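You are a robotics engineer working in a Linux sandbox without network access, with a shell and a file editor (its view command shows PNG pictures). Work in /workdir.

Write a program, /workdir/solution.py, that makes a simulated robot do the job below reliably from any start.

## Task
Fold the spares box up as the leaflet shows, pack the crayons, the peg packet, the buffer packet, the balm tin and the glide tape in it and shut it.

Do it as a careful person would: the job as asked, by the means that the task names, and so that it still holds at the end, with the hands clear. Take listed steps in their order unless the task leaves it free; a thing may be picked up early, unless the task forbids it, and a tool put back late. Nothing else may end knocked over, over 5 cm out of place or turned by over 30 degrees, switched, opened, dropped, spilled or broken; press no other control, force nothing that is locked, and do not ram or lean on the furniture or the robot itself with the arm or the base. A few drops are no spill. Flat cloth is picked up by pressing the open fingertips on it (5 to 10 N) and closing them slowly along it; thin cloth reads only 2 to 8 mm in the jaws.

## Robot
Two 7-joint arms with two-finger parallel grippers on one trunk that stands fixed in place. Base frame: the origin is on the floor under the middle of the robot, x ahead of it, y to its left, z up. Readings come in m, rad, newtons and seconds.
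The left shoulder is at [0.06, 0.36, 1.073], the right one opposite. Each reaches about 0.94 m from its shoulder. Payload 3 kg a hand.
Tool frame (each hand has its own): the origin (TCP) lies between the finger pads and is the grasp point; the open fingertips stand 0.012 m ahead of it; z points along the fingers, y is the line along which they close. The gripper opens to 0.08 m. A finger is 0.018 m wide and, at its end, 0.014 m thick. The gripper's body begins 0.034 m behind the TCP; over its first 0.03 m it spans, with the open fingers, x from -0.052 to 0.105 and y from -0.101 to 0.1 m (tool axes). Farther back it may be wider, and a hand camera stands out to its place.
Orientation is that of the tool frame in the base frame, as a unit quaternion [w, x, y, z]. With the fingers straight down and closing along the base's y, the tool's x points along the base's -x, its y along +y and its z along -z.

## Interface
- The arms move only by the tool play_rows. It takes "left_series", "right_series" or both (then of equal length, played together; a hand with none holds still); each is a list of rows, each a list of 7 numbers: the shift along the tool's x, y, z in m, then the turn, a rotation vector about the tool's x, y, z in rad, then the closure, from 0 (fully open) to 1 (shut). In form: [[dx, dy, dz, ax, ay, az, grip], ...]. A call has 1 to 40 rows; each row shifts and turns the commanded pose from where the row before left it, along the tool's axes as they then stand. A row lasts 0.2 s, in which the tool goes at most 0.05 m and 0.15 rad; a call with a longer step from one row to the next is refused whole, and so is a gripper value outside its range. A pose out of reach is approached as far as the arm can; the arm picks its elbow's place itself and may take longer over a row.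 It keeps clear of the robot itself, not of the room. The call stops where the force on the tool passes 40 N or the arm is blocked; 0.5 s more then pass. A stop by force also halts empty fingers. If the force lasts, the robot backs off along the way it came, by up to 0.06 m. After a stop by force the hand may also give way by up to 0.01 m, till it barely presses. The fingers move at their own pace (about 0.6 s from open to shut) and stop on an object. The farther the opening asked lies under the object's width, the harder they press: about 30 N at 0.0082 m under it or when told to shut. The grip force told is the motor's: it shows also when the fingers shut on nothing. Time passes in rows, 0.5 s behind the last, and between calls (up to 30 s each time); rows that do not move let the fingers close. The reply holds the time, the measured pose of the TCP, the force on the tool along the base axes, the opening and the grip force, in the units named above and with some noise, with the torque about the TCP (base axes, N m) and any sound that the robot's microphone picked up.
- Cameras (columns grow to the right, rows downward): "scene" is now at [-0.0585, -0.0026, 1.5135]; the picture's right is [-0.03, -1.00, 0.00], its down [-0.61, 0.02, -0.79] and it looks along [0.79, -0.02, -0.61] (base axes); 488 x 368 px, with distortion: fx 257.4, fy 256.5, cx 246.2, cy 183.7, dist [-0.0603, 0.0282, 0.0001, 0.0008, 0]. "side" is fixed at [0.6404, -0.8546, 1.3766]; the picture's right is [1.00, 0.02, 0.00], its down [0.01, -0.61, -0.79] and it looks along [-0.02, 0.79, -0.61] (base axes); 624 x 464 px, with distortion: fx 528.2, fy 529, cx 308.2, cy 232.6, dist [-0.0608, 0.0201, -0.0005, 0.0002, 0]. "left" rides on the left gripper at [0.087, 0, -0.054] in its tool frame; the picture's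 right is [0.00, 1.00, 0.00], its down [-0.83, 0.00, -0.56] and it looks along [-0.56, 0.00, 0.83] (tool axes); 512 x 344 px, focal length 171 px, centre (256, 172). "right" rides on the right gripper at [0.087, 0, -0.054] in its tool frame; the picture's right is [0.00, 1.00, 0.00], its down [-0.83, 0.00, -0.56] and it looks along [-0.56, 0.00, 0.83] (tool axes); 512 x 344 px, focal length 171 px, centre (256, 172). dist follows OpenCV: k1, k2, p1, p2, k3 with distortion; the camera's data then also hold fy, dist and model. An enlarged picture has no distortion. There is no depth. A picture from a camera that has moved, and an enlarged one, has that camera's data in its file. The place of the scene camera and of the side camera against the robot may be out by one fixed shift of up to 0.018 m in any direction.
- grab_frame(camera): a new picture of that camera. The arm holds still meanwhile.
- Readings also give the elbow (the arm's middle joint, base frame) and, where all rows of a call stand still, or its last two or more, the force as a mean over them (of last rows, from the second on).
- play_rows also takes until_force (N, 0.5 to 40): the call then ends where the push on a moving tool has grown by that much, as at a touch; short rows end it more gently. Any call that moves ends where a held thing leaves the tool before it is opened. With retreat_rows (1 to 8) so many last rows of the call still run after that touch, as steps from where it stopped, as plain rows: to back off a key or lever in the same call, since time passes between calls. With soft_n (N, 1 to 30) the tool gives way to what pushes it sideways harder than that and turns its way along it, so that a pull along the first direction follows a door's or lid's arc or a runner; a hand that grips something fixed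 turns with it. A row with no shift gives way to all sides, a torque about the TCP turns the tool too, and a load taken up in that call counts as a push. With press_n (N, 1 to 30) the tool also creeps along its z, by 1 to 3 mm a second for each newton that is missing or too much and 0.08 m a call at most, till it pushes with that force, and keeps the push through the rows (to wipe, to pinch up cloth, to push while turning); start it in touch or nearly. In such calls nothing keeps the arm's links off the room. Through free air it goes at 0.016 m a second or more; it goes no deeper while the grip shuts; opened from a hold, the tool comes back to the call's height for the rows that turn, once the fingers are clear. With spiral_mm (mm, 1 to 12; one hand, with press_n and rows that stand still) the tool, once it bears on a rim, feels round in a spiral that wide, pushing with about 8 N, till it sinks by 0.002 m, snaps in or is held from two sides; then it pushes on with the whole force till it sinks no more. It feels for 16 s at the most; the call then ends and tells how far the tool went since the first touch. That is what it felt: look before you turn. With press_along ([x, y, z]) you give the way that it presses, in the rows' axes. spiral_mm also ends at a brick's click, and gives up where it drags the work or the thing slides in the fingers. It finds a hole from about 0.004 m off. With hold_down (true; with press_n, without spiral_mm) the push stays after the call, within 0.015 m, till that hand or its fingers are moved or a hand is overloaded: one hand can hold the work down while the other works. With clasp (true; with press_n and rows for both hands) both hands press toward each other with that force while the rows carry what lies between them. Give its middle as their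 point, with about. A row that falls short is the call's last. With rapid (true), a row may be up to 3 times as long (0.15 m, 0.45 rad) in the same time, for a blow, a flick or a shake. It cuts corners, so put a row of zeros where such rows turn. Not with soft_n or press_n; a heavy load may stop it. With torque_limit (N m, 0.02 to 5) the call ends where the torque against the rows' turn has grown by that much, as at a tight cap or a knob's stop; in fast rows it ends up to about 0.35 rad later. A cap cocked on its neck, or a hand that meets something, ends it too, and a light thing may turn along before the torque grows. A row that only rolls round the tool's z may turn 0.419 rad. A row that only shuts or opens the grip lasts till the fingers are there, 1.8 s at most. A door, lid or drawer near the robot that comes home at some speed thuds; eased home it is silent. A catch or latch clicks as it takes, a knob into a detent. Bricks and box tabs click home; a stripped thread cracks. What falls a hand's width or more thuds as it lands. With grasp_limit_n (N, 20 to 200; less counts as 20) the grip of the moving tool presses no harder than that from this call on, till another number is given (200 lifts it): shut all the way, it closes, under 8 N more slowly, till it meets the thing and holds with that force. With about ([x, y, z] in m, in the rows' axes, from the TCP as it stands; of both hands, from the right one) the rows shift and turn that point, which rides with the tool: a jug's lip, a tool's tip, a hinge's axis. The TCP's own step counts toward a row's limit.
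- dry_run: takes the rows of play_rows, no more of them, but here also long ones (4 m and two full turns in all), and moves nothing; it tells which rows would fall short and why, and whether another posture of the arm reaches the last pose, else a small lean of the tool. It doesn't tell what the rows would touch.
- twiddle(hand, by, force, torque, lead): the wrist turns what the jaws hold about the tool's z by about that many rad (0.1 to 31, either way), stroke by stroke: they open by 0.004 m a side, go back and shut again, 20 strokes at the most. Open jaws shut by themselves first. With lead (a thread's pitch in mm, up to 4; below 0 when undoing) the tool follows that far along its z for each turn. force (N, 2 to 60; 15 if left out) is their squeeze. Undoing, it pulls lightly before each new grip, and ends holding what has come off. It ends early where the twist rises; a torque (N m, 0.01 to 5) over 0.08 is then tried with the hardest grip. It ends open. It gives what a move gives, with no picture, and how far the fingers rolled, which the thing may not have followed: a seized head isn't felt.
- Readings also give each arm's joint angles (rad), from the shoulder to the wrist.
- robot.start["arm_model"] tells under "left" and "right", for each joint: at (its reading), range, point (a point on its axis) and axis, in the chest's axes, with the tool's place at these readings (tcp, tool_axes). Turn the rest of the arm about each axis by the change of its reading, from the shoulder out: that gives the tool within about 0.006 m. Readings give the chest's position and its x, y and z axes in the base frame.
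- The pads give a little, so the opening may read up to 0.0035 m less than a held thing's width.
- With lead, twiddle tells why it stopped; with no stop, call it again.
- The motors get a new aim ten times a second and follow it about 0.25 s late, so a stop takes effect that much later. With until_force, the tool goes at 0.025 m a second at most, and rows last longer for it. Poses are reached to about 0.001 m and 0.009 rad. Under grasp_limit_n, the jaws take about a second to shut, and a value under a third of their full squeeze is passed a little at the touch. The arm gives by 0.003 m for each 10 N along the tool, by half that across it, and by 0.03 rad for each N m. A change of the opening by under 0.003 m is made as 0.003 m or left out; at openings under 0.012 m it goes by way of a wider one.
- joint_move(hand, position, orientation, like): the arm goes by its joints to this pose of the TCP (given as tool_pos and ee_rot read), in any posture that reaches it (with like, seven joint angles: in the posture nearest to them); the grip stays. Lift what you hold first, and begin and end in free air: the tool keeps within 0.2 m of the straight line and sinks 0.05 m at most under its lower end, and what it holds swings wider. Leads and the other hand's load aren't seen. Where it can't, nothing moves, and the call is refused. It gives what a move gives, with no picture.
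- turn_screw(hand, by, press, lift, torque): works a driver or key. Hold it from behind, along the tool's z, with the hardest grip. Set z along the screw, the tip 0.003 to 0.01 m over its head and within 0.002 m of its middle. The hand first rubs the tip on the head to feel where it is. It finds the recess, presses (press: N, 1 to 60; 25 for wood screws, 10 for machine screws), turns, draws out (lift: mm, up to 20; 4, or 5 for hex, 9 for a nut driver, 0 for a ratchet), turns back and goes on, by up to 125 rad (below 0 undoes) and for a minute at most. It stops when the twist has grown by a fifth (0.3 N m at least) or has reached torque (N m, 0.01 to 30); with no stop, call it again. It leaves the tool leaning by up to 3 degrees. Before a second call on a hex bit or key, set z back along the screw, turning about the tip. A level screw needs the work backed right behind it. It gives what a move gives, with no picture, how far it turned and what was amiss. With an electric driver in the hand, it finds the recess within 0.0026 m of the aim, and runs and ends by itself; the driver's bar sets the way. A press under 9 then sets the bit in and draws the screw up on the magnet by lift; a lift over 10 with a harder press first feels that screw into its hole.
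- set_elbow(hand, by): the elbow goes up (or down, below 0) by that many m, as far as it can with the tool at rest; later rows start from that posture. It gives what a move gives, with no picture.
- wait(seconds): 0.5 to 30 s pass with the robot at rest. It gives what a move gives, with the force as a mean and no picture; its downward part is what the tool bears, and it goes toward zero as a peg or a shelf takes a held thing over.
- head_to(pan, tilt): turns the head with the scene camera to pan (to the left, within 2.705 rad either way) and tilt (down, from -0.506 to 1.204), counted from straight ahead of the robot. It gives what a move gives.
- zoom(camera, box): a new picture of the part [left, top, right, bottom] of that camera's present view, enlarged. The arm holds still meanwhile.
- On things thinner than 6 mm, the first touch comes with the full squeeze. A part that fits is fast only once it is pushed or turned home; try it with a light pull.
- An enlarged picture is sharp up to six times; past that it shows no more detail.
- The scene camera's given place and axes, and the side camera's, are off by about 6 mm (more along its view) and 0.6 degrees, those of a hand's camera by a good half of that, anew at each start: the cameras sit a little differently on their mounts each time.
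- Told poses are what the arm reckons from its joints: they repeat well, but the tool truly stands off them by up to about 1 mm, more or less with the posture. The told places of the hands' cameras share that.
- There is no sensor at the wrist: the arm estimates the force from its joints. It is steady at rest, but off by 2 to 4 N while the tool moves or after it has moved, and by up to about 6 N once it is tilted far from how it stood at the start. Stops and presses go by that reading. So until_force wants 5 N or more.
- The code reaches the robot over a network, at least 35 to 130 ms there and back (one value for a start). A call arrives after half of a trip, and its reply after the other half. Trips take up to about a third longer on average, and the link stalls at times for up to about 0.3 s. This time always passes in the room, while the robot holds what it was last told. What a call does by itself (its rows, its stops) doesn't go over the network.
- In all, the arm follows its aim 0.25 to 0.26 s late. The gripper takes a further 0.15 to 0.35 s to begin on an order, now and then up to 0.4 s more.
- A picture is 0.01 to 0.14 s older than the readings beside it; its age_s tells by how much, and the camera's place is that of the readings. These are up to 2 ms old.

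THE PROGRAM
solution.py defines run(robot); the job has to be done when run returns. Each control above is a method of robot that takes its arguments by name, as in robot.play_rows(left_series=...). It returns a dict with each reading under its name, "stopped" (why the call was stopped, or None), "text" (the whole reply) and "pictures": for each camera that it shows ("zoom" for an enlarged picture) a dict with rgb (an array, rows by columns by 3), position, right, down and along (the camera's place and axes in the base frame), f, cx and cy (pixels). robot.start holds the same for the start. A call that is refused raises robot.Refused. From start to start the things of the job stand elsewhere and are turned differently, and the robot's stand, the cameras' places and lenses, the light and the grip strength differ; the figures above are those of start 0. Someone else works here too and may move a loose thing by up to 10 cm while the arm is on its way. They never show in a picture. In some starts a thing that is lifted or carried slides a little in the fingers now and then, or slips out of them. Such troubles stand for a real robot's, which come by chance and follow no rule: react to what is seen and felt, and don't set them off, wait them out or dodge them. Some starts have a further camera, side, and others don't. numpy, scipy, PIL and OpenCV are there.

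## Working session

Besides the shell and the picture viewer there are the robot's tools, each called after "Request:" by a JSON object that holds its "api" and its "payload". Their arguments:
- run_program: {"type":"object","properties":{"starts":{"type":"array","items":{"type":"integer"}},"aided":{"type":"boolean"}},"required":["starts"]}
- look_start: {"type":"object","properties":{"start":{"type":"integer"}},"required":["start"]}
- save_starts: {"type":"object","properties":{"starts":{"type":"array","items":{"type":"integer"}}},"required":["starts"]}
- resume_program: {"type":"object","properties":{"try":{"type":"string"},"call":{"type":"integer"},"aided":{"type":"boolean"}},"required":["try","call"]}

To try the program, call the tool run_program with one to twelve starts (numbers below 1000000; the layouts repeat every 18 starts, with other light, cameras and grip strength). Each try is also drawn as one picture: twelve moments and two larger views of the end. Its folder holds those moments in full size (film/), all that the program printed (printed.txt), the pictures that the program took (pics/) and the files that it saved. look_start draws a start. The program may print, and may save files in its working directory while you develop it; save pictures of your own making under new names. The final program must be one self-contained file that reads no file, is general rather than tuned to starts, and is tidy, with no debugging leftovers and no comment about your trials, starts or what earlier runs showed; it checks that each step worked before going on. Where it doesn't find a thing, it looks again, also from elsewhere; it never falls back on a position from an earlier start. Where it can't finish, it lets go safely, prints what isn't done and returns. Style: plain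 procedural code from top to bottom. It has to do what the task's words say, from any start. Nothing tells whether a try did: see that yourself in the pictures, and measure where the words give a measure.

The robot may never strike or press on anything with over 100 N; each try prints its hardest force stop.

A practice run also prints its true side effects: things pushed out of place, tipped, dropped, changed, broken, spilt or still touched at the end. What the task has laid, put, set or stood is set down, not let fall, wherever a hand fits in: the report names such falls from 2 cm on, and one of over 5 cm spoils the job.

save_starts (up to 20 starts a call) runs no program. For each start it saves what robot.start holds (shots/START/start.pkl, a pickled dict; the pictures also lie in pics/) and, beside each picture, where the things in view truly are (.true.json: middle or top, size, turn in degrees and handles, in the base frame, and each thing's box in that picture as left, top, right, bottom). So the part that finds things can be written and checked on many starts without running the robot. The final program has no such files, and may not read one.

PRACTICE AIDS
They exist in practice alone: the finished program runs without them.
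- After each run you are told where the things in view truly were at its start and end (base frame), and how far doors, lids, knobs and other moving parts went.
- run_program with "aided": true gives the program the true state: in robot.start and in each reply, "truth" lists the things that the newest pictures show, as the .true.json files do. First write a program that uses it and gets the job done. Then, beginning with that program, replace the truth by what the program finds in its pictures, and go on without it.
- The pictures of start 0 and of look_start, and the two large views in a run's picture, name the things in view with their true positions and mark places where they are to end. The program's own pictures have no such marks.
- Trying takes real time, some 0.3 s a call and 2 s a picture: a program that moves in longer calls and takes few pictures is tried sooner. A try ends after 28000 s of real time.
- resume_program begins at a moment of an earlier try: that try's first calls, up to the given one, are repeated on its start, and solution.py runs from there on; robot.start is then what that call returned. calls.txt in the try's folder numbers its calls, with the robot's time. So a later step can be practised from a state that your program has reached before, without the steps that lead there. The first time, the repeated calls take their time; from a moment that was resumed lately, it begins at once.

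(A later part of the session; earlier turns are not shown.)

Request:
{"api": "resume_program", "payload": {"try": "097_start28", "call": 394, "aided": true}}

```text
start 28: the program ran to its end; ended at 1773 s after 601 calls; force stops 0; side effects: none; picture: runs/112_start28/film.png
truly, at the start (base frame, m): spares box middle [0.7, -0.141, 0.741], turned 13.0 degrees; crayons middle [0.633, 0.312, 0.749], turned -14.0 degrees; spares box inside top [0.7, -0.139, 0.743], turned 13.0 degrees; peg packet middle [0.859, 0.352, 0.75], turned -85.0 degrees; buffer packet middle [0.643, -0.421, 0.749], turned -119.0 degrees; balm tin middle [0.728, -0.405, 0.75], turned -76.0 degrees; glide tape middle [0.911, -0.278, 0.749], turned -112.0 degrees; spares box left lid wing middle [0.541, 0.051, 0.741], turned to 0.0 degrees (shut 90.0, open 0.0); spares box left front ear middle [0.606, -0.278, 0.741], turned to -0.0 degrees (shut 90.0, open 0.0); spares box left back ear middle [0.556, -0.059, 0.741], turned to 0.0 degrees (shut 90.0, open 0.0); spares box lid middle [0.651, 0.073, 0.741], turned to 0.0 degrees (shut 90.0, open 0.0); spares box lid flap middle [0.628, 0.173, 0.741], turned to 0.0 degrees (shut 90.0, open 0.0); spares box left side middle [0.581, -0.168, 0.741], turned to 0.0 degrees (shut 90.0, open 0.0); spares box wall top middle [0.731, -0.279, 0.741], turned to -0.0 degrees (shut 90.0, open 0.0); spares box front wall middle [0.725, -0.25, 0.741], turned to -0.0 degrees (shut 90.0, open 0.0); spares box inner wall middle [0.738, -0.306, 0.741], turned to -0.0 degrees (shut 90.0, open 0.0)
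truly, at the end (base frame, m): spares box middle [0.644, -0.119, 0.741], turned 2.0 degrees; crayons middle [0.604, -0.066, 0.752], turned 2.0 degrees; spares box inside top [0.644, -0.117, 0.743], turned 2.0 degrees; peg packet middle [0.683, -0.065, 0.753], turned 2.0 degrees; buffer packet middle [0.646, -0.145, 0.752], turned -88.0 degrees; glide tape middle [0.701, -0.133, 0.752], turned 26.0 degrees; spares box wall top middle [0.647, -0.202, 0.793], turned to 80.4 degrees (shut 90.0, open 0.0); spares box lid flap middle [0.646, -0.194, 0.774], turned to 87.9 degrees (shut 90.0, open 0.0); spares box front wall middle [0.647, -0.206, 0.767], turned to 89.5 degrees (shut 90.0, open 0.0); spares box inner wall middle [0.647, -0.199, 0.769], turned to 98.7 degrees (shut 90.0, open 0.0); spares box lid middle [0.644, -0.112, 0.794], turned to 91.7 degrees (shut 90.0, open 0.0); spares box back wall middle [0.642, -0.031, 0.767], turned to 87.5 degrees (shut 90.0, open 0.0); spares box right lid wing middle [0.735, -0.113, 0.774], turned to 94.0 degrees (shut 90.0, open 0.0); spares box right back ear middle [0.71, -0.034, 0.767], turned to 89.5 degrees (shut 90.0, open 0.0); spares box right side middle [0.74, -0.116, 0.767], turned to 91.0 degrees (shut 90.0, open 0.0); spares box left lid wing middle [0.553, -0.118, 0.774], turned to 92.6 degrees (shut 90.0, open 0.0)
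truly, parts that move: spares box left lid wing turns from 90 (shut) to 0 (open) degrees: 0 at the start, 0 to 92.7 on the way, 92.6 at the end; spares box left front ear turns from 90 (shut) to 0 (open) degrees: -0 at the start, -0 to 89.6 on the way, 89.6 at the end; spares box left back ear turns from 90 (shut) to 0 (open) degrees: 0 at the start, 0 to 90 on the way, 89.5 at the end; spares box lid turns from 90 (shut) to 0 (open) degrees: 0 at the start, 0 to 91.8 on the way, 91.7 at the end; spares box lid flap turns from 90 (shut) to 0 (open) degrees: 0 at the start, 0 to 113.8 on the way, 87.9 at the end; spares box left side turns from 90 (shut) to 0 (open) degrees: 0 at the start, 0 to 91.5 on the way, 91.5 at the end; spares box wall top turns from 90 (shut) to 0 (open) degrees: -0 at the start, -0 to 80.4 on the way, 80.4 at the end; spares box front wall turns from 90 (shut) to 0 (open) degrees: -0 at the start, -0 to 90.4 on the way, 89.5 at the end
Broke off while packing the crayons: test drop
Broke off while packing the peg packet: test drop
Broke off while packing the buffer packet: test drop
Broke off while packing the balm tin: test drop
Broke off while packing the glide tape: test drop
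```

```bash
cd /workdir && ./Q
```

```text
== runs/112_start28
DO put #397 left crayons 
DROP at [ 18.5 321.7]
STUDY #429 crayons [ 0.3 354.4] z9 tilt 180 | 1 err [-0.1 0.4 -0.1] spot [1.3 0.1] 1.84
DO lift_out #429 left crayons [522.2 238.7 757.3 -0.1 -0.7 -12.4 40. ]
STUDY #461 crayons [242.7 446.1] z9 tilt 179 | 3 err [-0.5 -0.2 1. ] spot [-0.2 0.1] 2.03
DO put #461 left crayons 
PACKED crayons True [-38.6 55. ] 180
DO fetch #483 left peg packet 
DO put #500 left peg packet 
DROP at [ 18.1 309.8]
STUDY #532 peg packet [ 35.8 288.2] z22 tilt 90 | 86 err [0.3 2.3 0.7] spot [-3. -5.5] 2.03
DO lift_out #532 left peg packet [593.1 167.1 775. 1.1 0. -88.1 65. ]
STUDY #562 peg packet [ -0.3 204.4] z13 tilt 180 | 1 err [-0.2 0.6 0.2] spot [1.7 7.5] 1.89
DO put #562 left peg packet 
PACKED peg packet True [40.3 53.5] 180
DO put #584 right buffer packet 
DROP at [ 35. -56.]
STUDY #619 buffer packet [ 24.9 -48.9] z31 tilt 42 | 43 err [-1. 0.4 1.1] spot [-5.4 -2.2] 2.18
DO lift_out #619 right buffer packet [ 595.9 -171.6 781.1 0.9 0.1 -86.4 58. ]
STUDY #649 buffer packet [ -0.9 219.1] z12 tilt 0 | 2 err [-0.6 0.9 1. ] spot [-1.3 1.1] 2.23
DO put #649 left buffer packet 
PACKED buffer packet True [ -0. -23.1] 0
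DO put #671 right balm tin 
DROP at [ 35. -65.]
STUDY #710 balm tin [ 68.1 -66.1] z29 tilt 87 | 88 err [-0. -0.2 0.3] spot [ 2.5 -15.8] 1.71
DO drag_free #710 right balm tin 
STUDY #747 balm tin [ 63.1 -29.5] z13 tilt 180 | 0 err [ 0.3 -0.4 -0.5] spot [ 0.4 -0.8] 1.94
DO drag_free #747 right balm tin 
STUDY #782 balm tin [ 66.8 -18.2] z13 tilt 180 | 0 err [-0.5 -0.1 -0.5] spot [-0.7 -0.3] 2.00
DO drag_free #782 right balm tin 
STUDY #817 balm tin [ 67.9 -17.1] z13 tilt 180 | 0 err [-0.2 -0.6 -0.5] spot [-0.4 -1. ] 2.00
DO put #817 right balm tin 
PACKED balm tin True [-56.1 -14.5] 180
DO fetch #839 right glide tape 
DO put #853 right glide tape 
DROP at [ 35. -95.]
STUDY #885 glide tape [ 34.9 -139.5] z9 tilt 180 | 1 err [-0.6 -0.1 1.7] spot [-1.5 -0.3] 2.06
DO drag_free #885 right glide tape 
STUDY #909 glide tape [ -19.1 -160.1] z9 tilt 180 | 1 err [-1.1 -0.2 1.7] spot [-2.3 0.1] 2.02
DO put #909 right glide tape 
PACKED glide tape True [ 54.7 -15.3] 180
```

```bash
cd /workdir && ./B vis && cp -r src w/src_113 && df -h . | tail -1
```

```text
/dev/vda        252G  5.4G   76G   7% /
```

Request:
{"api": "run_program", "payload": {"starts": [114,115,116,117,118,119,120,121,122,123,124,125], "aided": true}}

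```text
start 114: the program ran to its end; ended at 1175 s after 620 calls; force stops 1, the hardest at 40 N; side effects: none; picture: runs/113_start114/film.png
truly, at the start (base frame, m): spares box middle [0.7, -0.055, 0.741], turned 5.0 degrees; crayons middle [0.644, 0.359, 0.749], turned -25.0 degrees; spares box inside top [0.7, -0.053, 0.743], turned 5.0 degrees; peg packet middle [0.885, 0.285, 0.75], turned -98.0 degrees; buffer packet middle [0.591, -0.348, 0.749], turned -82.0 degrees; balm tin middle [0.792, -0.304, 0.75], turned -82.0 degrees; glide tape middle [0.831, -0.409, 0.749], turned -64.0 degrees; spares box left lid wing middle [0.571, 0.158, 0.741], turned to 0.0 degrees (shut 90.0, open 0.0); spares box lid middle [0.683, 0.164, 0.741], turned to 0.0 degrees (shut 90.0, open 0.0); spares box left back ear middle [0.57, 0.047, 0.741], turned to 0.0 degrees (shut 90.0, open 0.0); spares box lid flap middle [0.675, 0.266, 0.741], turned to 0.0 degrees (shut 90.0, open 0.0); spares box back wall middle [0.691, 0.057, 0.741], turned to -0.0 degrees (shut 90.0, open 0.0); spares box right lid wing middle [0.794, 0.176, 0.741], turned to 0.0 degrees (shut 90.0, open 0.0); spares box left side middle [0.578, -0.065, 0.741], turned to 0.0 degrees (shut 90.0, open 0.0); spares box right back ear middle [0.813, 0.066, 0.741], turned to 0.0 degrees (shut 90.0, open 0.0); spares box left front ear middle [0.588, -0.177, 0.741], turned to -0.0 degrees (shut 90.0, open 0.0)
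truly, at the end (base frame, m): spares box middle [0.647, -0.057, 0.741], turned 4.0 degrees; crayons middle [0.604, -0.007, 0.752], turned 5.0 degrees; spares box inside top [0.646, -0.055, 0.743], turned 4.0 degrees; peg packet middle [0.684, -0.002, 0.753], turned -177.0 degrees; buffer packet middle [0.651, -0.084, 0.752], turned -86.0 degrees; balm tin middle [0.594, -0.081, 0.753], turned -77.0 degrees; glide tape middle [0.708, -0.075, 0.752], turned -61.0 degrees; spares box wall top middle [0.652, -0.14, 0.793], turned to 84.5 degrees (shut 90.0, open 0.0); spares box front wall middle [0.652, -0.143, 0.767], turned to 89.5 degrees (shut 90.0, open 0.0); spares box inner wall middle [0.652, -0.136, 0.768], turned to 94.6 degrees (shut 90.0, open 0.0); spares box lid flap middle [0.651, -0.132, 0.769], turned to 86.6 degrees (shut 90.0, open 0.0); spares box right front ear middle [0.719, -0.135, 0.766], turned to 89.6 degrees (shut 90.0, open 0.0); spares box left front ear middle [0.586, -0.144, 0.766], turned to 89.6 degrees (shut 90.0, open 0.0); spares box lid middle [0.646, -0.049, 0.791], turned to 93.1 degrees (shut 90.0, open 0.0); spares box back wall middle [0.641, 0.031, 0.767], turned to 87.6 degrees (shut 90.0, open 0.0); spares box right back ear middle [0.708, 0.031, 0.766], turned to 89.5 degrees (shut 90.0, open 0.0)
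truly, parts that move: spares box left lid wing turns from 90 (shut) to 0 (open) degrees: 0 at the start, 0 to 157.4 on the way, 93.5 at the end; spares box lid turns from 90 (shut) to 0 (open) degrees: 0 at the start, 0 to 93.3 on the way, 93.1 at the end; spares box left back ear turns from 90 (shut) to 0 (open) degrees: 0 at the start, -45 to 145 on the way, 89.5 at the end; spares box lid flap turns from 90 (shut) to 0 (open) degrees: 0 at the start, 0 to 123.2 on the way, 86.6 at the end; spares box back wall turns from 90 (shut) to 0 (open) degrees: -0 at the start, -0.4 to 90.5 on the way, 87.6 at the end; spares box right lid wing turns from 90 (shut) to 0 (open) degrees: 0 at the start, 0 to 157.2 on the way, 93.3 at the end; spares box left side turns from 90 (shut) to 0 (open) degrees: 0 at the start, 0 to 150.8 on the way, 91.5 at the end; spares box right back ear turns from 90 (shut) to 0 (open) degrees: 0 at the start, -31.2 to 146.7 on the way, 89.5 at the end
Broke off while folding the near side: stopped in row 33 (left hand): the force on the tool passed its limit at 40 N (the readings are from after the stop); the commanded pose is now the measured one

start 115: the program ran to its end; ended at 1266 s after 680 calls; force stops 2, the hardest at 40 N; side effects: none; picture: runs/113_start115/film.png
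truly, at the start (base frame, m): spares box middle [0.701, -0.064, 0.741], turned -11.0 degrees; crayons middle [0.607, 0.269, 0.749], turned 17.0 degrees; spares box inside top [0.701, -0.062, 0.743], turned -11.0 degrees; peg packet middle [0.769, 0.369, 0.75], turned -107.0 degrees; buffer packet middle [0.581, -0.399, 0.749], turned -119.0 degrees; balm tin middle [0.734, -0.379, 0.75], turned -53.0 degrees; glide tape middle [0.845, -0.39, 0.749], turned -103.0 degrees; spares box left front ear middle [0.56, -0.151, 0.741], turned to -0.0 degrees (shut 90.0, open 0.0); spares box inner wall middle [0.669, -0.23, 0.741], turned to -0.0 degrees (shut 90.0, open 0.0); spares box wall top middle [0.675, -0.202, 0.741], turned to -0.0 degrees (shut 90.0, open 0.0); spares box left back ear middle [0.602, 0.069, 0.741], turned to 0.0 degrees (shut 90.0, open 0.0); spares box front wall middle [0.68, -0.174, 0.741], turned to -0.0 degrees (shut 90.0, open 0.0); spares box left lid wing middle [0.633, 0.176, 0.741], turned to 0.0 degrees (shut 90.0, open 0.0); spares box left side middle [0.581, -0.041, 0.741], turned to 0.0 degrees (shut 90.0, open 0.0); spares box back wall middle [0.722, 0.047, 0.741], turned to -0.0 degrees (shut 90.0, open 0.0); spares box lid middle [0.742, 0.152, 0.741], turned to 0.0 degrees (shut 90.0, open 0.0)
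truly, at the end (base frame, m): spares box middle [0.645, -0.121, 0.741], turned 2.0 degrees; crayons middle [0.604, -0.064, 0.752], turned 2.0 degrees; spares box inside top [0.645, -0.119, 0.743], turned 2.0 degrees; peg packet middle [0.682, -0.063, 0.753], turned -179.0 degrees; buffer packet middle [0.645, -0.144, 0.752], turned -89.0 degrees; balm tin middle [0.591, -0.136, 0.753], turned -52.0 degrees; glide tape middle [0.701, -0.132, 0.752], turned -146.0 degrees; spares box wall top middle [0.648, -0.204, 0.793], turned to 79.6 degrees (shut 90.0, open 0.0); spares box front wall middle [0.648, -0.207, 0.767], turned to 89.5 degrees (shut 90.0, open 0.0); spares box inner wall middle [0.648, -0.2, 0.769], turned to 99.4 degrees (shut 90.0, open 0.0); spares box lid flap middle [0.648, -0.196, 0.769], turned to 86.6 degrees (shut 90.0, open 0.0); spares box right front ear middle [0.715, -0.202, 0.767], turned to 89.6 degrees (shut 90.0, open 0.0); spares box left front ear middle [0.581, -0.206, 0.767], turned to 89.6 degrees (shut 90.0, open 0.0); spares box lid middle [0.645, -0.113, 0.791], turned to 93.1 degrees (shut 90.0, open 0.0); spares box back wall middle [0.643, -0.033, 0.767], turned to 87.6 degrees (shut 90.0, open 0.0); spares box right back ear middle [0.71, -0.035, 0.767], turned to 89.5 degrees (shut 90.0, open 0.0)
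truly, parts that move: spares box left front ear turns from 90 (shut) to 0 (open) degrees: -0 at the start, -31.5 to 146.3 on the way, 89.6 at the end; spares box inner wall turns from 90 (shut) to 0 (open) degrees: -0 at the start, -0 to 105.7 on the way, 99.4 at the end; spares box wall top turns from 90 (shut) to 0 (open) degrees: -0 at the start, -0.1 to 98.4 on the way, 79.6 at the end; spares box left back ear turns from 90 (shut) to 0 (open) degrees: 0 at the start, -31.5 to 146 on the way, 89.5 at the end; spares box front wall turns from 90 (shut) to 0 (open) degrees: -0 at the start, -0.1 to 90.5 on the way, 89.5 at the end; spares box left lid wing turns from 90 (shut) to 0 (open) degrees: 0 at the start, 0 to 155.1 on the way, 92.4 at the end; spares box left side turns from 90 (shut) to 0 (open) degrees: 0 at the start, 0 to 147.6 on the way, 90.3 at the end; spares box back wall turns from 90 (shut) to 0 (open) degrees: -0 at the start, -0.4 to 90.5 on the way, 87.6 at the end
Broke off while folding the near side: stopped in row 34 (left hand): the force on the tool passed its limit at 40 N (the readings are from after the stop); the commanded pose is now the measured one
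Broke off while folding the near side: stopped in row 34 (left hand): the force on the tool passed its limit at 40 N (the readings are from after the stop); the commanded pose is now the measured one
Broke off while packing the glide tape: stopped in row 1 (right hand): the held thing left the tool; the commanded pose is now the measured one

start 116: the program ran to its end; ended at 284 s after 147 calls; force stops 0; side effects: none; picture: runs/113_start116/film.png
truly, at the start (base frame, m): spares box middle [0.689, -0.125, 0.741], turned 0.0 degrees; crayons middle [0.799, 0.299, 0.749], turned 0.0 degrees; spares box inside top [0.689, -0.123, 0.743], turned 0.0 degrees; peg packet middle [0.828, 0.232, 0.75], turned -95.0 degrees; buffer packet middle [0.6, -0.415, 0.749], turned -76.0 degrees; balm tin middle [0.715, -0.413, 0.75], turned -80.0 degrees; glide tape middle [0.825, -0.359, 0.749], turned -87.0 degrees; spares box left lid wing middle [0.576, 0.097, 0.741], turned to 0.0 degrees (shut 90.0, open 0.0); spares box left back ear middle [0.566, -0.013, 0.741], turned to 0.0 degrees (shut 90.0, open 0.0); spares box left front ear middle [0.567, -0.238, 0.741], turned to -0.0 degrees (shut 90.0, open 0.0); spares box left side middle [0.566, -0.125, 0.741], turned to 0.0 degrees (shut 90.0, open 0.0); spares box lid middle [0.688, 0.094, 0.741], turned to 0.0 degrees (shut 90.0, open 0.0); spares box back wall middle [0.688, -0.013, 0.741], turned to -0.0 degrees (shut 90.0, open 0.0); spares box lid flap middle [0.687, 0.197, 0.741], turned to 0.0 degrees (shut 90.0, open 0.0); spares box inner wall middle [0.689, -0.294, 0.741], turned to -0.0 degrees (shut 90.0, open 0.0); spares box wall top middle [0.689, -0.266, 0.741], turned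 to -0.0 degrees (shut 90.0, open 0.0)
truly, at the end (base frame, m): spares box middle [0.602, -0.117, 0.742], turned 3.0 degrees; crayons middle [0.799, 0.299, 0.749], turned 0.0 degrees; spares box inside top [0.602, -0.116, 0.743], turned 3.0 degrees; peg packet middle [0.828, 0.232, 0.75], turned -95.0 degrees; buffer packet middle [0.6, -0.415, 0.749], turned -76.0 degrees; balm tin middle [0.715, -0.413, 0.75], turned -80.0 degrees; glide tape middle [0.825, -0.359, 0.749], turned -87.0 degrees; spares box left front ear middle [0.501, -0.234, 0.767], turned to -22.5 degrees (shut 90.0, open 0.0); spares box left side middle [0.505, -0.123, 0.767], turned to 89.8 degrees (shut 90.0, open 0.0); spares box front wall middle [0.608, -0.229, 0.742], turned to 0.1 degrees (shut 90.0, open 0.0); spares box right back ear middle [0.7, -0.001, 0.767], turned to -14.9 degrees (shut 90.0, open 0.0); spares box wall top middle [0.61, -0.258, 0.742], turned to -0.0 degrees (shut 90.0, open 0.0); spares box back wall middle [0.595, -0.005, 0.742], turned to 0.0 degrees (shut 90.0, open 0.0); spares box inner wall middle [0.612, -0.287, 0.742], turned to -0.0 degrees (shut 90.0, open 0.0); spares box left back ear middle [0.487, -0.015, 0.767], turned to -24.5 degrees (shut 90.0, open 0.0); spares box right front ear middle [0.713, -0.223, 0.767], turned to -14.1 degrees (shut 90.0, open 0.0)
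truly, parts that move: spares box left lid wing turns from 90 (shut) to 0 (open) degrees: 0 at the start, 0 to 0 on the way, 0 at the end; spares box left back ear turns from 90 (shut) to 0 (open) degrees: 0 at the start, -46.8 to 0 on the way, -24.5 at the end; spares box left front ear turns from 90 (shut) to 0 (open) degrees: -0 at the start, -43.1 to -0 on the way, -22.5 at the end; spares box left side turns from 90 (shut) to 0 (open) degrees: 0 at the start, 0 to 151.3 on the way, 89.8 at the end; spares box lid turns from 90 (shut) to 0 (open) degrees: 0 at the start, 0 to 2.2 on the way, -0 at the end; spares box back wall turns from 90 (shut) to 0 (open) degrees: -0 at the start, -0.1 to 1.1 on the way, 0 at the end; spares box lid flap turns from 90 (shut) to 0 (open) degrees: 0 at the start, 0 to 0 on the way, 0 at the end; spares box inner wall turns from 90 (shut) to 0 (open) degrees: -0 at the start, -0 to -0 on the way, -0 at the end
Not done: folding the box, packing it, shutting it (a pose is out of reach)

start 117: the program ran to its end; ended at 1097 s after 565 calls; force stops 0; side effects: none; picture: runs/113_start117/film.png
truly, at the start (base frame, m): spares box middle [0.683, -0.064, 0.741], turned 4.0 degrees; crayons middle [0.683, 0.358, 0.749], turned 14.0 degrees; spares box inside top [0.683, -0.062, 0.743], turned 4.0 degrees; peg packet middle [0.802, 0.342, 0.75], turned -105.0 degrees; buffer packet middle [0.617, -0.389, 0.749], turned -123.0 degrees; balm tin middle [0.727, -0.374, 0.75], turned -72.0 degrees; glide tape middle [0.89, -0.404, 0.749], turned -72.0 degrees; spares box lid middle [0.667, 0.155, 0.741], turned to 0.0 degrees (shut 90.0, open 0.0); spares box lid flap middle [0.659, 0.257, 0.741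], turned to 0.0 degrees (shut 90.0, open 0.0); spares box left lid wing middle [0.555, 0.15, 0.741], turned to 0.0 degrees (shut 90.0, open 0.0); spares box back wall middle [0.675, 0.048, 0.741], turned to -0.0 degrees (shut 90.0, open 0.0); spares box right lid wing middle [0.778, 0.166, 0.741], turned to 0.0 degrees (shut 90.0, open 0.0); spares box left back ear middle [0.553, 0.039, 0.741], turned to 0.0 degrees (shut 90.0, open 0.0); spares box left front ear middle [0.569, -0.185, 0.741], turned to -0.0 degrees (shut 90.0, open 0.0); spares box right back ear middle [0.796, 0.056, 0.741], turned to 0.0 degrees (shut 90.0, open 0.0); spares box inner wall middle [0.695, -0.233, 0.741], turned to -0.0 degrees (shut 90.0, open 0.0)
truly, at the end (base frame, m): spares box middle [0.647, -0.119, 0.741], turned 2.0 degrees; crayons middle [0.605, -0.065, 0.752], turned 3.0 degrees; spares box inside top [0.647, -0.117, 0.743], turned 2.0 degrees; peg packet middle [0.684, -0.062, 0.753], turned -177.0 degrees; buffer packet middle [0.648, -0.142, 0.752], turned -87.0 degrees; balm tin middle [0.592, -0.136, 0.753], turned -70.0 degrees; glide tape middle [0.703, -0.132, 0.752], turned -69.0 degrees; spares box wall top middle [0.651, -0.202, 0.793], turned to 80.2 degrees (shut 90.0, open 0.0); spares box lid flap middle [0.651, -0.194, 0.772], turned to 87.5 degrees (shut 90.0, open 0.0); spares box front wall middle [0.651, -0.206, 0.767], turned to 89.5 degrees (shut 90.0, open 0.0); spares box inner wall middle [0.651, -0.199, 0.769], turned to 98.9 degrees (shut 90.0, open 0.0); spares box right front ear middle [0.718, -0.199, 0.767], turned to 89.6 degrees (shut 90.0, open 0.0); spares box left front ear middle [0.584, -0.205, 0.767], turned to 89.6 degrees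 (shut 90.0, open 0.0); spares box lid middle [0.647, -0.112, 0.793], turned to 92.1 degrees (shut 90.0, open 0.0); spares box back wall middle [0.644, -0.031, 0.767], turned to 87.5 degrees (shut 90.0, open 0.0); spares box right back ear middle [0.712, -0.033, 0.767], turned to 89.5 degrees (shut 90.0, open 0.0)
truly, parts that move: spares box lid turns from 90 (shut) to 0 (open) degrees: 0 at the start, -0.1 to 92.5 on the way, 92.1 at the end; spares box lid flap turns from 90 (shut) to 0 (open) degrees: 0 at the start, 0 to 122.3 on the way, 87.5 at the end; spares box left lid wing turns from 90 (shut) to 0 (open) degrees: 0 at the start, 0 to 156.4 on the way, 93.3 at the end; spares box back wall turns from 90 (shut) to 0 (open) degrees: -0 at the start, -0.4 to 90.5 on the way, 87.5 at the end; spares box right lid wing turns from 90 (shut) to 0 (open) degrees: 0 at the start, 0 to 156.5 on the way, 93.3 at the end; spares box left back ear turns from 90 (shut) to 0 (open) degrees: 0 at the start, -32.9 to 144.7 on the way, 89.4 at the end; spares box left front ear turns from 90 (shut) to 0 (open) degrees: -0 at the start, -33 to 146.7 on the way, 89.6 at the end; spares box right back ear turns from 90 (shut) to 0 (open) degrees: 0 at the start, -33.9 to 146.7 on the way, 89.5 at the end

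start 118: the program ran to its end; ended at 1220 s after 657 calls; force stops 1, the hardest at 40 N; side effects: none; picture: runs/113_start118/film.png
truly, at the start (base frame, m): spares box middle [0.7, -0.141, 0.741], turned 13.0 degrees; crayons middle [0.633, 0.312, 0.749], turned -14.0 degrees; spares box inside top [0.7, -0.139, 0.743], turned 13.0 degrees; peg packet middle [0.859, 0.352, 0.75], turned -85.0 degrees; buffer packet middle [0.643, -0.421, 0.749], turned -119.0 degrees; balm tin middle [0.728, -0.405, 0.75], turned -76.0 degrees; glide tape middle [0.911, -0.278, 0.749], turned -112.0 degrees; spares box lid flap middle [0.628, 0.173, 0.741], turned to 0.0 degrees (shut 90.0, open 0.0); spares box lid middle [0.651, 0.073, 0.741], turned to 0.0 degrees (shut 90.0, open 0.0); spares box left front ear middle [0.606, -0.278, 0.741], turned to -0.0 degrees (shut 90.0, open 0.0); spares box right lid wing middle [0.759, 0.101, 0.741], turned to 0.0 degrees (shut 90.0, open 0.0); spares box left lid wing middle [0.541, 0.051, 0.741], turned to 0.0 degrees (shut 90.0, open 0.0); spares box left side middle [0.581, -0.168, 0.741], turned to 0.0 degrees (shut 90.0, open 0.0); spares box back wall middle [0.675, -0.031, 0.741], turned to -0.0 degrees (shut 90.0, open 0.0); spares box front wall middle [0.725, -0.25, 0.741], turned to -0.0 degrees (shut 90.0, open 0.0); spares box wall top middle [0.731, -0.279, 0.741], turned to -0.0 degrees (shut 90.0, open 0.0)
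truly, at the end (base frame, m): spares box middle [0.647, -0.119, 0.741], turned 1.0 degrees; crayons middle [0.606, -0.063, 0.752], turned 2.0 degrees; spares box inside top [0.647, -0.117, 0.743], turned 1.0 degrees; peg packet middle [0.684, -0.062, 0.753], turned 1.0 degrees; buffer packet middle [0.646, -0.142, 0.752], turned -88.0 degrees; balm tin middle [0.59, -0.133, 0.753], turned -76.0 degrees; glide tape middle [0.702, -0.131, 0.752], turned -110.0 degrees; spares box wall top middle [0.649, -0.203, 0.793], turned to 80.0 degrees (shut 90.0, open 0.0); spares box front wall middle [0.649, -0.206, 0.767], turned to 89.5 degrees (shut 90.0, open 0.0); spares box inner wall middle [0.649, -0.199, 0.769], turned to 99.0 degrees (shut 90.0, open 0.0); spares box lid flap middle [0.649, -0.195, 0.769], turned to 87.7 degrees (shut 90.0, open 0.0); spares box right front ear middle [0.716, -0.201, 0.767], turned to 89.6 degrees (shut 90.0, open 0.0); spares box left front ear middle [0.581, -0.204, 0.767], turned to 89.6 degrees (shut 90.0, open 0.0); spares box lid middle [0.646, -0.113, 0.791], turned to 92.3 degrees (shut 90.0, open 0.0); spares box back wall middle [0.644, -0.032, 0.767], turned to 88.7 degrees (shut 90.0, open 0.0); spares box right lid wing middle [0.737, -0.114, 0.771], turned to 93.0 degrees (shut 90.0, open 0.0)
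truly, parts that move: spares box lid flap turns from 90 (shut) to 0 (open) degrees: 0 at the start, 0 to 116.9 on the way, 87.7 at the end; spares box lid turns from 90 (shut) to 0 (open) degrees: 0 at the start, 0 to 92.3 on the way, 92.3 at the end; spares box left front ear turns from 90 (shut) to 0 (open) degrees: -0 at the start, -32.1 to 145.6 on the way, 89.6 at the end; spares box right lid wing turns from 90 (shut) to 0 (open) degrees: 0 at the start, 0 to 156.1 on the way, 93 at the end; spares box left lid wing turns from 90 (shut) to 0 (open) degrees: 0 at the start, 0 to 155.7 on the way, 92.8 at the end; spares box left side turns from 90 (shut) to 0 (open) degrees: 0 at the start, 0 to 147.8 on the way, 89.4 at the end; spares box back wall turns from 90 (shut) to 0 (open) degrees: -0 at the start, -0.3 to 90.5 on the way, 88.7 at the end; spares box front wall turns from 90 (shut) to 0 (open) degrees: -0 at the start, -0 to 90.5 on the way, 89.5 at the end
Broke off while folding the near side: stopped in row 33 (left hand): the force on the tool passed its limit at 40 N (the readings are from after the stop); the commanded pose is now the measured one
Broke off while packing the buffer packet: it is not in the jaws

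start 119: the program ran to its end; ended at 1101 s after 588 calls; force stops 0; side effects: none; picture: runs/113_start119/film.png
truly, at the start (base frame, m): spares box middle [0.668, -0.16, 0.741], turned -16.0 degrees; crayons middle [0.639, 0.289, 0.749], turned -32.0 degrees; spares box inside top [0.668, -0.158, 0.743], turned -16.0 degrees; peg packet middle [0.804, 0.228, 0.75], turned -54.0 degrees; buffer packet middle [0.622, -0.429, 0.749], turned -99.0 degrees; balm tin middle [0.744, -0.441, 0.75], turned -74.0 degrees; glide tape middle [0.84, -0.312, 0.749], turned -58.0 degrees; spares box inner wall middle [0.62, -0.323, 0.741], turned to -0.0 degrees (shut 90.0, open 0.0); spares box wall top middle [0.628, -0.295, 0.741], turned to -0.0 degrees (shut 90.0, open 0.0); spares box left front ear middle [0.519, -0.233, 0.741], turned to -0.0 degrees (shut 90.0, open 0.0); spares box front wall middle [0.636, -0.268, 0.741], turned to -0.0 degrees (shut 90.0, open 0.0); spares box left lid wing middle [0.623, 0.085, 0.741], turned to 0.0 degrees (shut 90.0, open 0.0); spares box lid flap middle [0.758, 0.149, 0.741], turned to 0.0 degrees (shut 90.0, open 0.0); spares box lid middle [0.729, 0.05, 0.741], turned to 0.0 degrees (shut 90.0, open 0.0); spares box right front ear middle [0.753, -0.302, 0.741], turned to -0.0 degrees (shut 90.0, open 0.0); spares box left back ear middle [0.582, -0.018, 0.741], turned to 0.0 degrees (shut 90.0, open 0.0)
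truly, at the end (base frame, m): spares box middle [0.644, -0.12, 0.741], turned 1.0 degrees; crayons middle [0.605, -0.065, 0.752], turned 1.0 degrees; spares box inside top [0.644, -0.118, 0.743], turned 1.0 degrees; peg packet middle [0.683, -0.065, 0.753], turned 1.0 degrees; buffer packet middle [0.645, -0.146, 0.752], turned -89.0 degrees; balm tin middle [0.589, -0.137, 0.753], turned -75.0 degrees; glide tape middle [0.701, -0.136, 0.752], turned -57.0 degrees; spares box wall top middle [0.646, -0.203, 0.793], turned to 79.4 degrees (shut 90.0, open 0.0); spares box front wall middle [0.646, -0.207, 0.767], turned to 89.6 degrees (shut 90.0, open 0.0); spares box inner wall middle [0.646, -0.199, 0.769], turned to 99.7 degrees (shut 90.0, open 0.0); spares box lid flap middle [0.646, -0.195, 0.77], turned to 86.8 degrees (shut 90.0, open 0.0); spares box right front ear middle [0.713, -0.202, 0.766], turned to 89.6 degrees (shut 90.0, open 0.0); spares box left front ear middle [0.579, -0.205, 0.766], turned to 89.6 degrees (shut 90.0, open 0.0); spares box lid middle [0.644, -0.113, 0.792], turned to 93.0 degrees (shut 90.0, open 0.0); spares box back wall middle [0.642, -0.032, 0.767], turned to 87.6 degrees (shut 90.0, open 0.0); spares box right lid wing middle [0.735, -0.114, 0.772], turned to 93.4 degrees (shut 90.0, open 0.0)
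truly, parts that move: spares box inner wall turns from 90 (shut) to 0 (open) degrees: -0 at the start, -0 to 109.7 on the way, 99.7 at the end; spares box wall top turns from 90 (shut) to 0 (open) degrees: -0 at the start, -0.1 to 98.3 on the way, 79.4 at the end; spares box left front ear turns from 90 (shut) to 0 (open) degrees: -0 at the start, -41.6 to 146 on the way, 89.6 at the end; spares box front wall turns from 90 (shut) to 0 (open) degrees: -0 at the start, -0.1 to 90.5 on the way, 89.6 at the end; spares box left lid wing turns from 90 (shut) to 0 (open) degrees: 0 at the start, 0 to 155 on the way, 92.2 at the end; spares box lid flap turns from 90 (shut) to 0 (open) degrees: 0 at the start, 0 to 122.8 on the way, 86.8 at the end; spares box lid turns from 90 (shut) to 0 (open) degrees: 0 at the start, 0 to 93.1 on the way, 93 at the end; spares box right front ear turns from 90 (shut) to 0 (open) degrees: -0 at the start, -29.4 to 146.3 on the way, 89.6 at the end
Broke off while packing the balm tin: stopped in row 3 (right hand): the held thing left the tool; the commanded pose is now the measured one

start 120: the program ran to its end; ended at 287 s after 147 calls; force stops 0; side effects: none; picture: runs/113_start120/film.png
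truly, at the start (base frame, m): spares box middle [0.714, -0.144, 0.741], turned 10.0 degrees; crayons middle [0.654, 0.335, 0.749], turned -45.0 degrees; spares box inside top [0.714, -0.142, 0.743], turned 10.0 degrees; peg packet middle [0.798, 0.314, 0.75], turned -80.0 degrees; buffer packet middle [0.588, -0.353, 0.749], turned -112.0 degrees; balm tin middle [0.719, -0.42, 0.75], turned -82.0 degrees; glide tape middle [0.914, -0.307, 0.749], turned -84.0 degrees; spares box lid flap middle [0.66, 0.173, 0.741], turned to 0.0 degrees (shut 90.0, open 0.0); spares box left front ear middle [0.613, -0.275, 0.741], turned to -0.0 degrees (shut 90.0, open 0.0); spares box lid middle [0.678, 0.072, 0.741], turned to 0.0 degrees (shut 90.0, open 0.0); spares box left lid wing middle [0.567, 0.057, 0.741], turned to 0.0 degrees (shut 90.0, open 0.0); spares box left side middle [0.594, -0.164, 0.741], turned to 0.0 degrees (shut 90.0, open 0.0); spares box right lid wing middle [0.787, 0.094, 0.741], turned to 0.0 degrees (shut 90.0, open 0.0); spares box wall top middle [0.738, -0.283, 0.741], turned to -0.0 degrees (shut 90.0, open 0.0); spares box inner wall middle [0.743, -0.311, 0.741], turned to -0.0 degrees (shut 90.0, open 0.0); spares box front wall middle [0.733, -0.255, 0.741], turned to -0.0 degrees (shut 90.0, open 0.0)
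truly, at the end (base frame, m): spares box middle [0.605, -0.099, 0.741], turned 4.0 degrees; crayons middle [0.654, 0.335, 0.749], turned -45.0 degrees; spares box inside top [0.605, -0.097, 0.743], turned 4.0 degrees; peg packet middle [0.798, 0.314, 0.75], turned -80.0 degrees; buffer packet middle [0.575, -0.356, 0.749], turned -100.0 degrees; balm tin middle [0.719, -0.42, 0.75], turned -82.0 degrees; glide tape middle [0.914, -0.307, 0.749], turned -84.0 degrees; spares box left front ear middle [0.506, -0.217, 0.767], turned to -21.7 degrees (shut 90.0, open 0.0); spares box left side middle [0.509, -0.106, 0.767], turned to 89.3 degrees (shut 90.0, open 0.0); spares box front wall middle [0.613, -0.211, 0.742], turned to 0.0 degrees (shut 90.0, open 0.0); spares box right back ear middle [0.703, 0.019, 0.767], turned to -17.9 degrees (shut 90.0, open 0.0); spares box wall top middle [0.615, -0.24, 0.742], turned to -0.0 degrees (shut 90.0, open 0.0); spares box back wall middle [0.597, 0.013, 0.742], turned to 0.0 degrees (shut 90.0, open 0.0); spares box inner wall middle [0.617, -0.268, 0.742], turned to -0.0 degrees (shut 90.0, open 0.0); spares box left back ear middle [0.49, 0.003, 0.767], turned to -21.9 degrees (shut 90.0, open 0.0); spares box right side middle [0.702, -0.092, 0.767], turned to 88.3 degrees (shut 90.0, open 0.0)
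truly, parts that move: spares box lid flap turns from 90 (shut) to 0 (open) degrees: 0 at the start, 0 to 0 on the way, 0 at the end; spares box left front ear turns from 90 (shut) to 0 (open) degrees: -0 at the start, -43.4 to -0 on the way, -21.7 at the end; spares box lid turns from 90 (shut) to 0 (open) degrees: 0 at the start, -0.1 to 1.8 on the way, -0 at the end; spares box left lid wing turns from 90 (shut) to 0 (open) degrees: 0 at the start, 0 to 0 on the way, 0 at the end; spares box left side turns from 90 (shut) to 0 (open) degrees: 0 at the start, 0 to 150.6 on the way, 89.3 at the end; spares box right lid wing turns from 90 (shut) to 0 (open) degrees: 0 at the start, 0 to 46.8 on the way, 21.1 at the end; spares box wall top turns from 90 (shut) to 0 (open) degrees: -0 at the start, -0 to -0 on the way, -0 at the end; spares box inner wall turns from 90 (shut) to 0 (open) degrees: -0 at the start, -0 to -0 on the way, -0 at the end
Not done: folding the box, packing it, shutting it (a pose is out of reach)

start 121: the program ran to its end; ended at 1091 s after 620 calls; force stops 0; side effects: none; picture: runs/113_start121/film.png
truly, at the start (base frame, m): spares box middle [0.698, -0.117, 0.741], turned 11.0 degrees; crayons middle [0.646, 0.286, 0.749], turned -10.0 degrees; spares box inside top [0.698, -0.115, 0.743], turned 11.0 degrees; peg packet middle [0.774, 0.34, 0.75], turned -104.0 degrees; buffer packet middle [0.614, -0.402, 0.749], turned -82.0 degrees; balm tin middle [0.726, -0.417, 0.75], turned -42.0 degrees; glide tape middle [0.876, -0.289, 0.749], turned -102.0 degrees; spares box lid middle [0.657, 0.099, 0.741], turned to 0.0 degrees (shut 90.0, open 0.0); spares box lid flap middle [0.637, 0.199, 0.741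], turned to 0.0 degrees (shut 90.0, open 0.0); spares box left front ear middle [0.6, -0.25, 0.741], turned to -0.0 degrees (shut 90.0, open 0.0); spares box left lid wing middle [0.546, 0.081, 0.741], turned to 0.0 degrees (shut 90.0, open 0.0); spares box right lid wing middle [0.766, 0.123, 0.741], turned to 0.0 degrees (shut 90.0, open 0.0); spares box inner wall middle [0.731, -0.283, 0.741], turned to -0.0 degrees (shut 90.0, open 0.0); spares box back wall middle [0.677, -0.006, 0.741], turned to -0.0 degrees (shut 90.0, open 0.0); spares box wall top middle [0.725, -0.255, 0.741], turned to -0.0 degrees (shut 90.0, open 0.0); spares box front wall middle [0.72, -0.227, 0.741], turned to -0.0 degrees (shut 90.0, open 0.0)
truly, at the end (base frame, m): spares box middle [0.646, -0.123, 0.741], turned 1.0 degrees; crayons middle [0.606, -0.065, 0.752], turned 1.0 degrees; spares box inside top [0.646, -0.121, 0.743], turned 1.0 degrees; peg packet middle [0.682, -0.066, 0.753], turned -179.0 degrees; buffer packet middle [0.647, -0.147, 0.752], turned -89.0 degrees; balm tin middle [0.59, -0.137, 0.753], turned -42.0 degrees; glide tape middle [0.701, -0.137, 0.752], turned -107.0 degrees; spares box wall top middle [0.648, -0.206, 0.793], turned to 79.6 degrees (shut 90.0, open 0.0); spares box front wall middle [0.648, -0.209, 0.767], turned to 89.5 degrees (shut 90.0, open 0.0); spares box lid flap middle [0.648, -0.198, 0.771], turned to 87.1 degrees (shut 90.0, open 0.0); spares box inner wall middle [0.648, -0.202, 0.769], turned to 99.5 degrees (shut 90.0, open 0.0); spares box right front ear middle [0.715, -0.205, 0.767], turned to 89.6 degrees (shut 90.0, open 0.0); spares box left front ear middle [0.581, -0.207, 0.767], turned to 89.6 degrees (shut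 90.0, open 0.0); spares box lid middle [0.646, -0.115, 0.792], turned to 92.6 degrees (shut 90.0, open 0.0); spares box back wall middle [0.645, -0.035, 0.767], turned to 87.5 degrees (shut 90.0, open 0.0); spares box right lid wing middle [0.737, -0.117, 0.772], turned to 94.1 degrees (shut 90.0, open 0.0)
truly, parts that move: spares box lid turns from 90 (shut) to 0 (open) degrees: 0 at the start, 0 to 93.1 on the way, 92.6 at the end; spares box lid flap turns from 90 (shut) to 0 (open) degrees: 0 at the start, 0 to 121 on the way, 87.1 at the end; spares box left front ear turns from 90 (shut) to 0 (open) degrees: -0 at the start, -32.1 to 146.1 on the way, 89.6 at the end; spares box left lid wing turns from 90 (shut) to 0 (open) degrees: 0 at the start, 0 to 157.1 on the way, 93.6 at the end; spares box right lid wing turns from 90 (shut) to 0 (open) degrees: 0 at the start, 0 to 157.8 on the way, 94.1 at the end; spares box inner wall turns from 90 (shut) to 0 (open) degrees: -0 at the start, -0 to 108.5 on the way, 99.5 at the end; spares box back wall turns from 90 (shut) to 0 (open) degrees: -0 at the start, -0.3 to 90.5 on the way, 87.5 at the end; spares box wall top turns from 90 (shut) to 0 (open) degrees: -0 at the start, -0.1 to 98.6 on the way, 79.6 at the end
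Broke off while packing the crayons: stopped in row 3 (left hand): the held thing left the tool; the commanded pose is now the measured one
Broke off while packing the glide tape: stopped in row 1 (right hand): the held thing left the tool; the commanded pose is now the measured one

start 122: the program ran to its end; ended at 1088 s after 576 calls; force stops 0; side effects: none; picture: runs/113_start122/film.png
truly, at the start (base frame, m): spares box middle [0.675, -0.097, 0.741], turned -3.0 degrees; crayons middle [0.623, 0.34, 0.749], turned -43.0 degrees; spares box inside top [0.675, -0.095, 0.743], turned -3.0 degrees; peg packet middle [0.811, 0.361, 0.75], turned -56.0 degrees; buffer packet middle [0.574, -0.381, 0.749], turned -78.0 degrees; balm tin middle [0.727, -0.394, 0.75], turned -71.0 degrees; glide tape middle [0.909, -0.316, 0.749], turned -127.0 degrees; spares box left lid wing middle [0.576, 0.132, 0.741], turned to 0.0 degrees (shut 90.0, open 0.0); spares box lid flap middle [0.693, 0.225, 0.741], turned to 0.0 degrees (shut 90.0, open 0.0); spares box lid middle [0.687, 0.122, 0.741], turned to 0.0 degrees (shut 90.0, open 0.0); spares box left front ear middle [0.547, -0.202, 0.741], turned to -0.0 degrees (shut 90.0, open 0.0); spares box left back ear middle [0.559, 0.022, 0.741], turned to 0.0 degrees (shut 90.0, open 0.0); spares box inner wall middle [0.665, -0.266, 0.741], turned to -0.0 degrees (shut 90.0, open 0.0); spares box wall top middle [0.667, -0.238, 0.741], turned to -0.0 degrees (shut 90.0, open 0.0); spares box back wall middle [0.681, 0.015, 0.741], turned to -0.0 degrees (shut 90.0, open 0.0); spares box front wall middle [0.668, -0.209, 0.741], turned to -0.0 degrees (shut 90.0, open 0.0)
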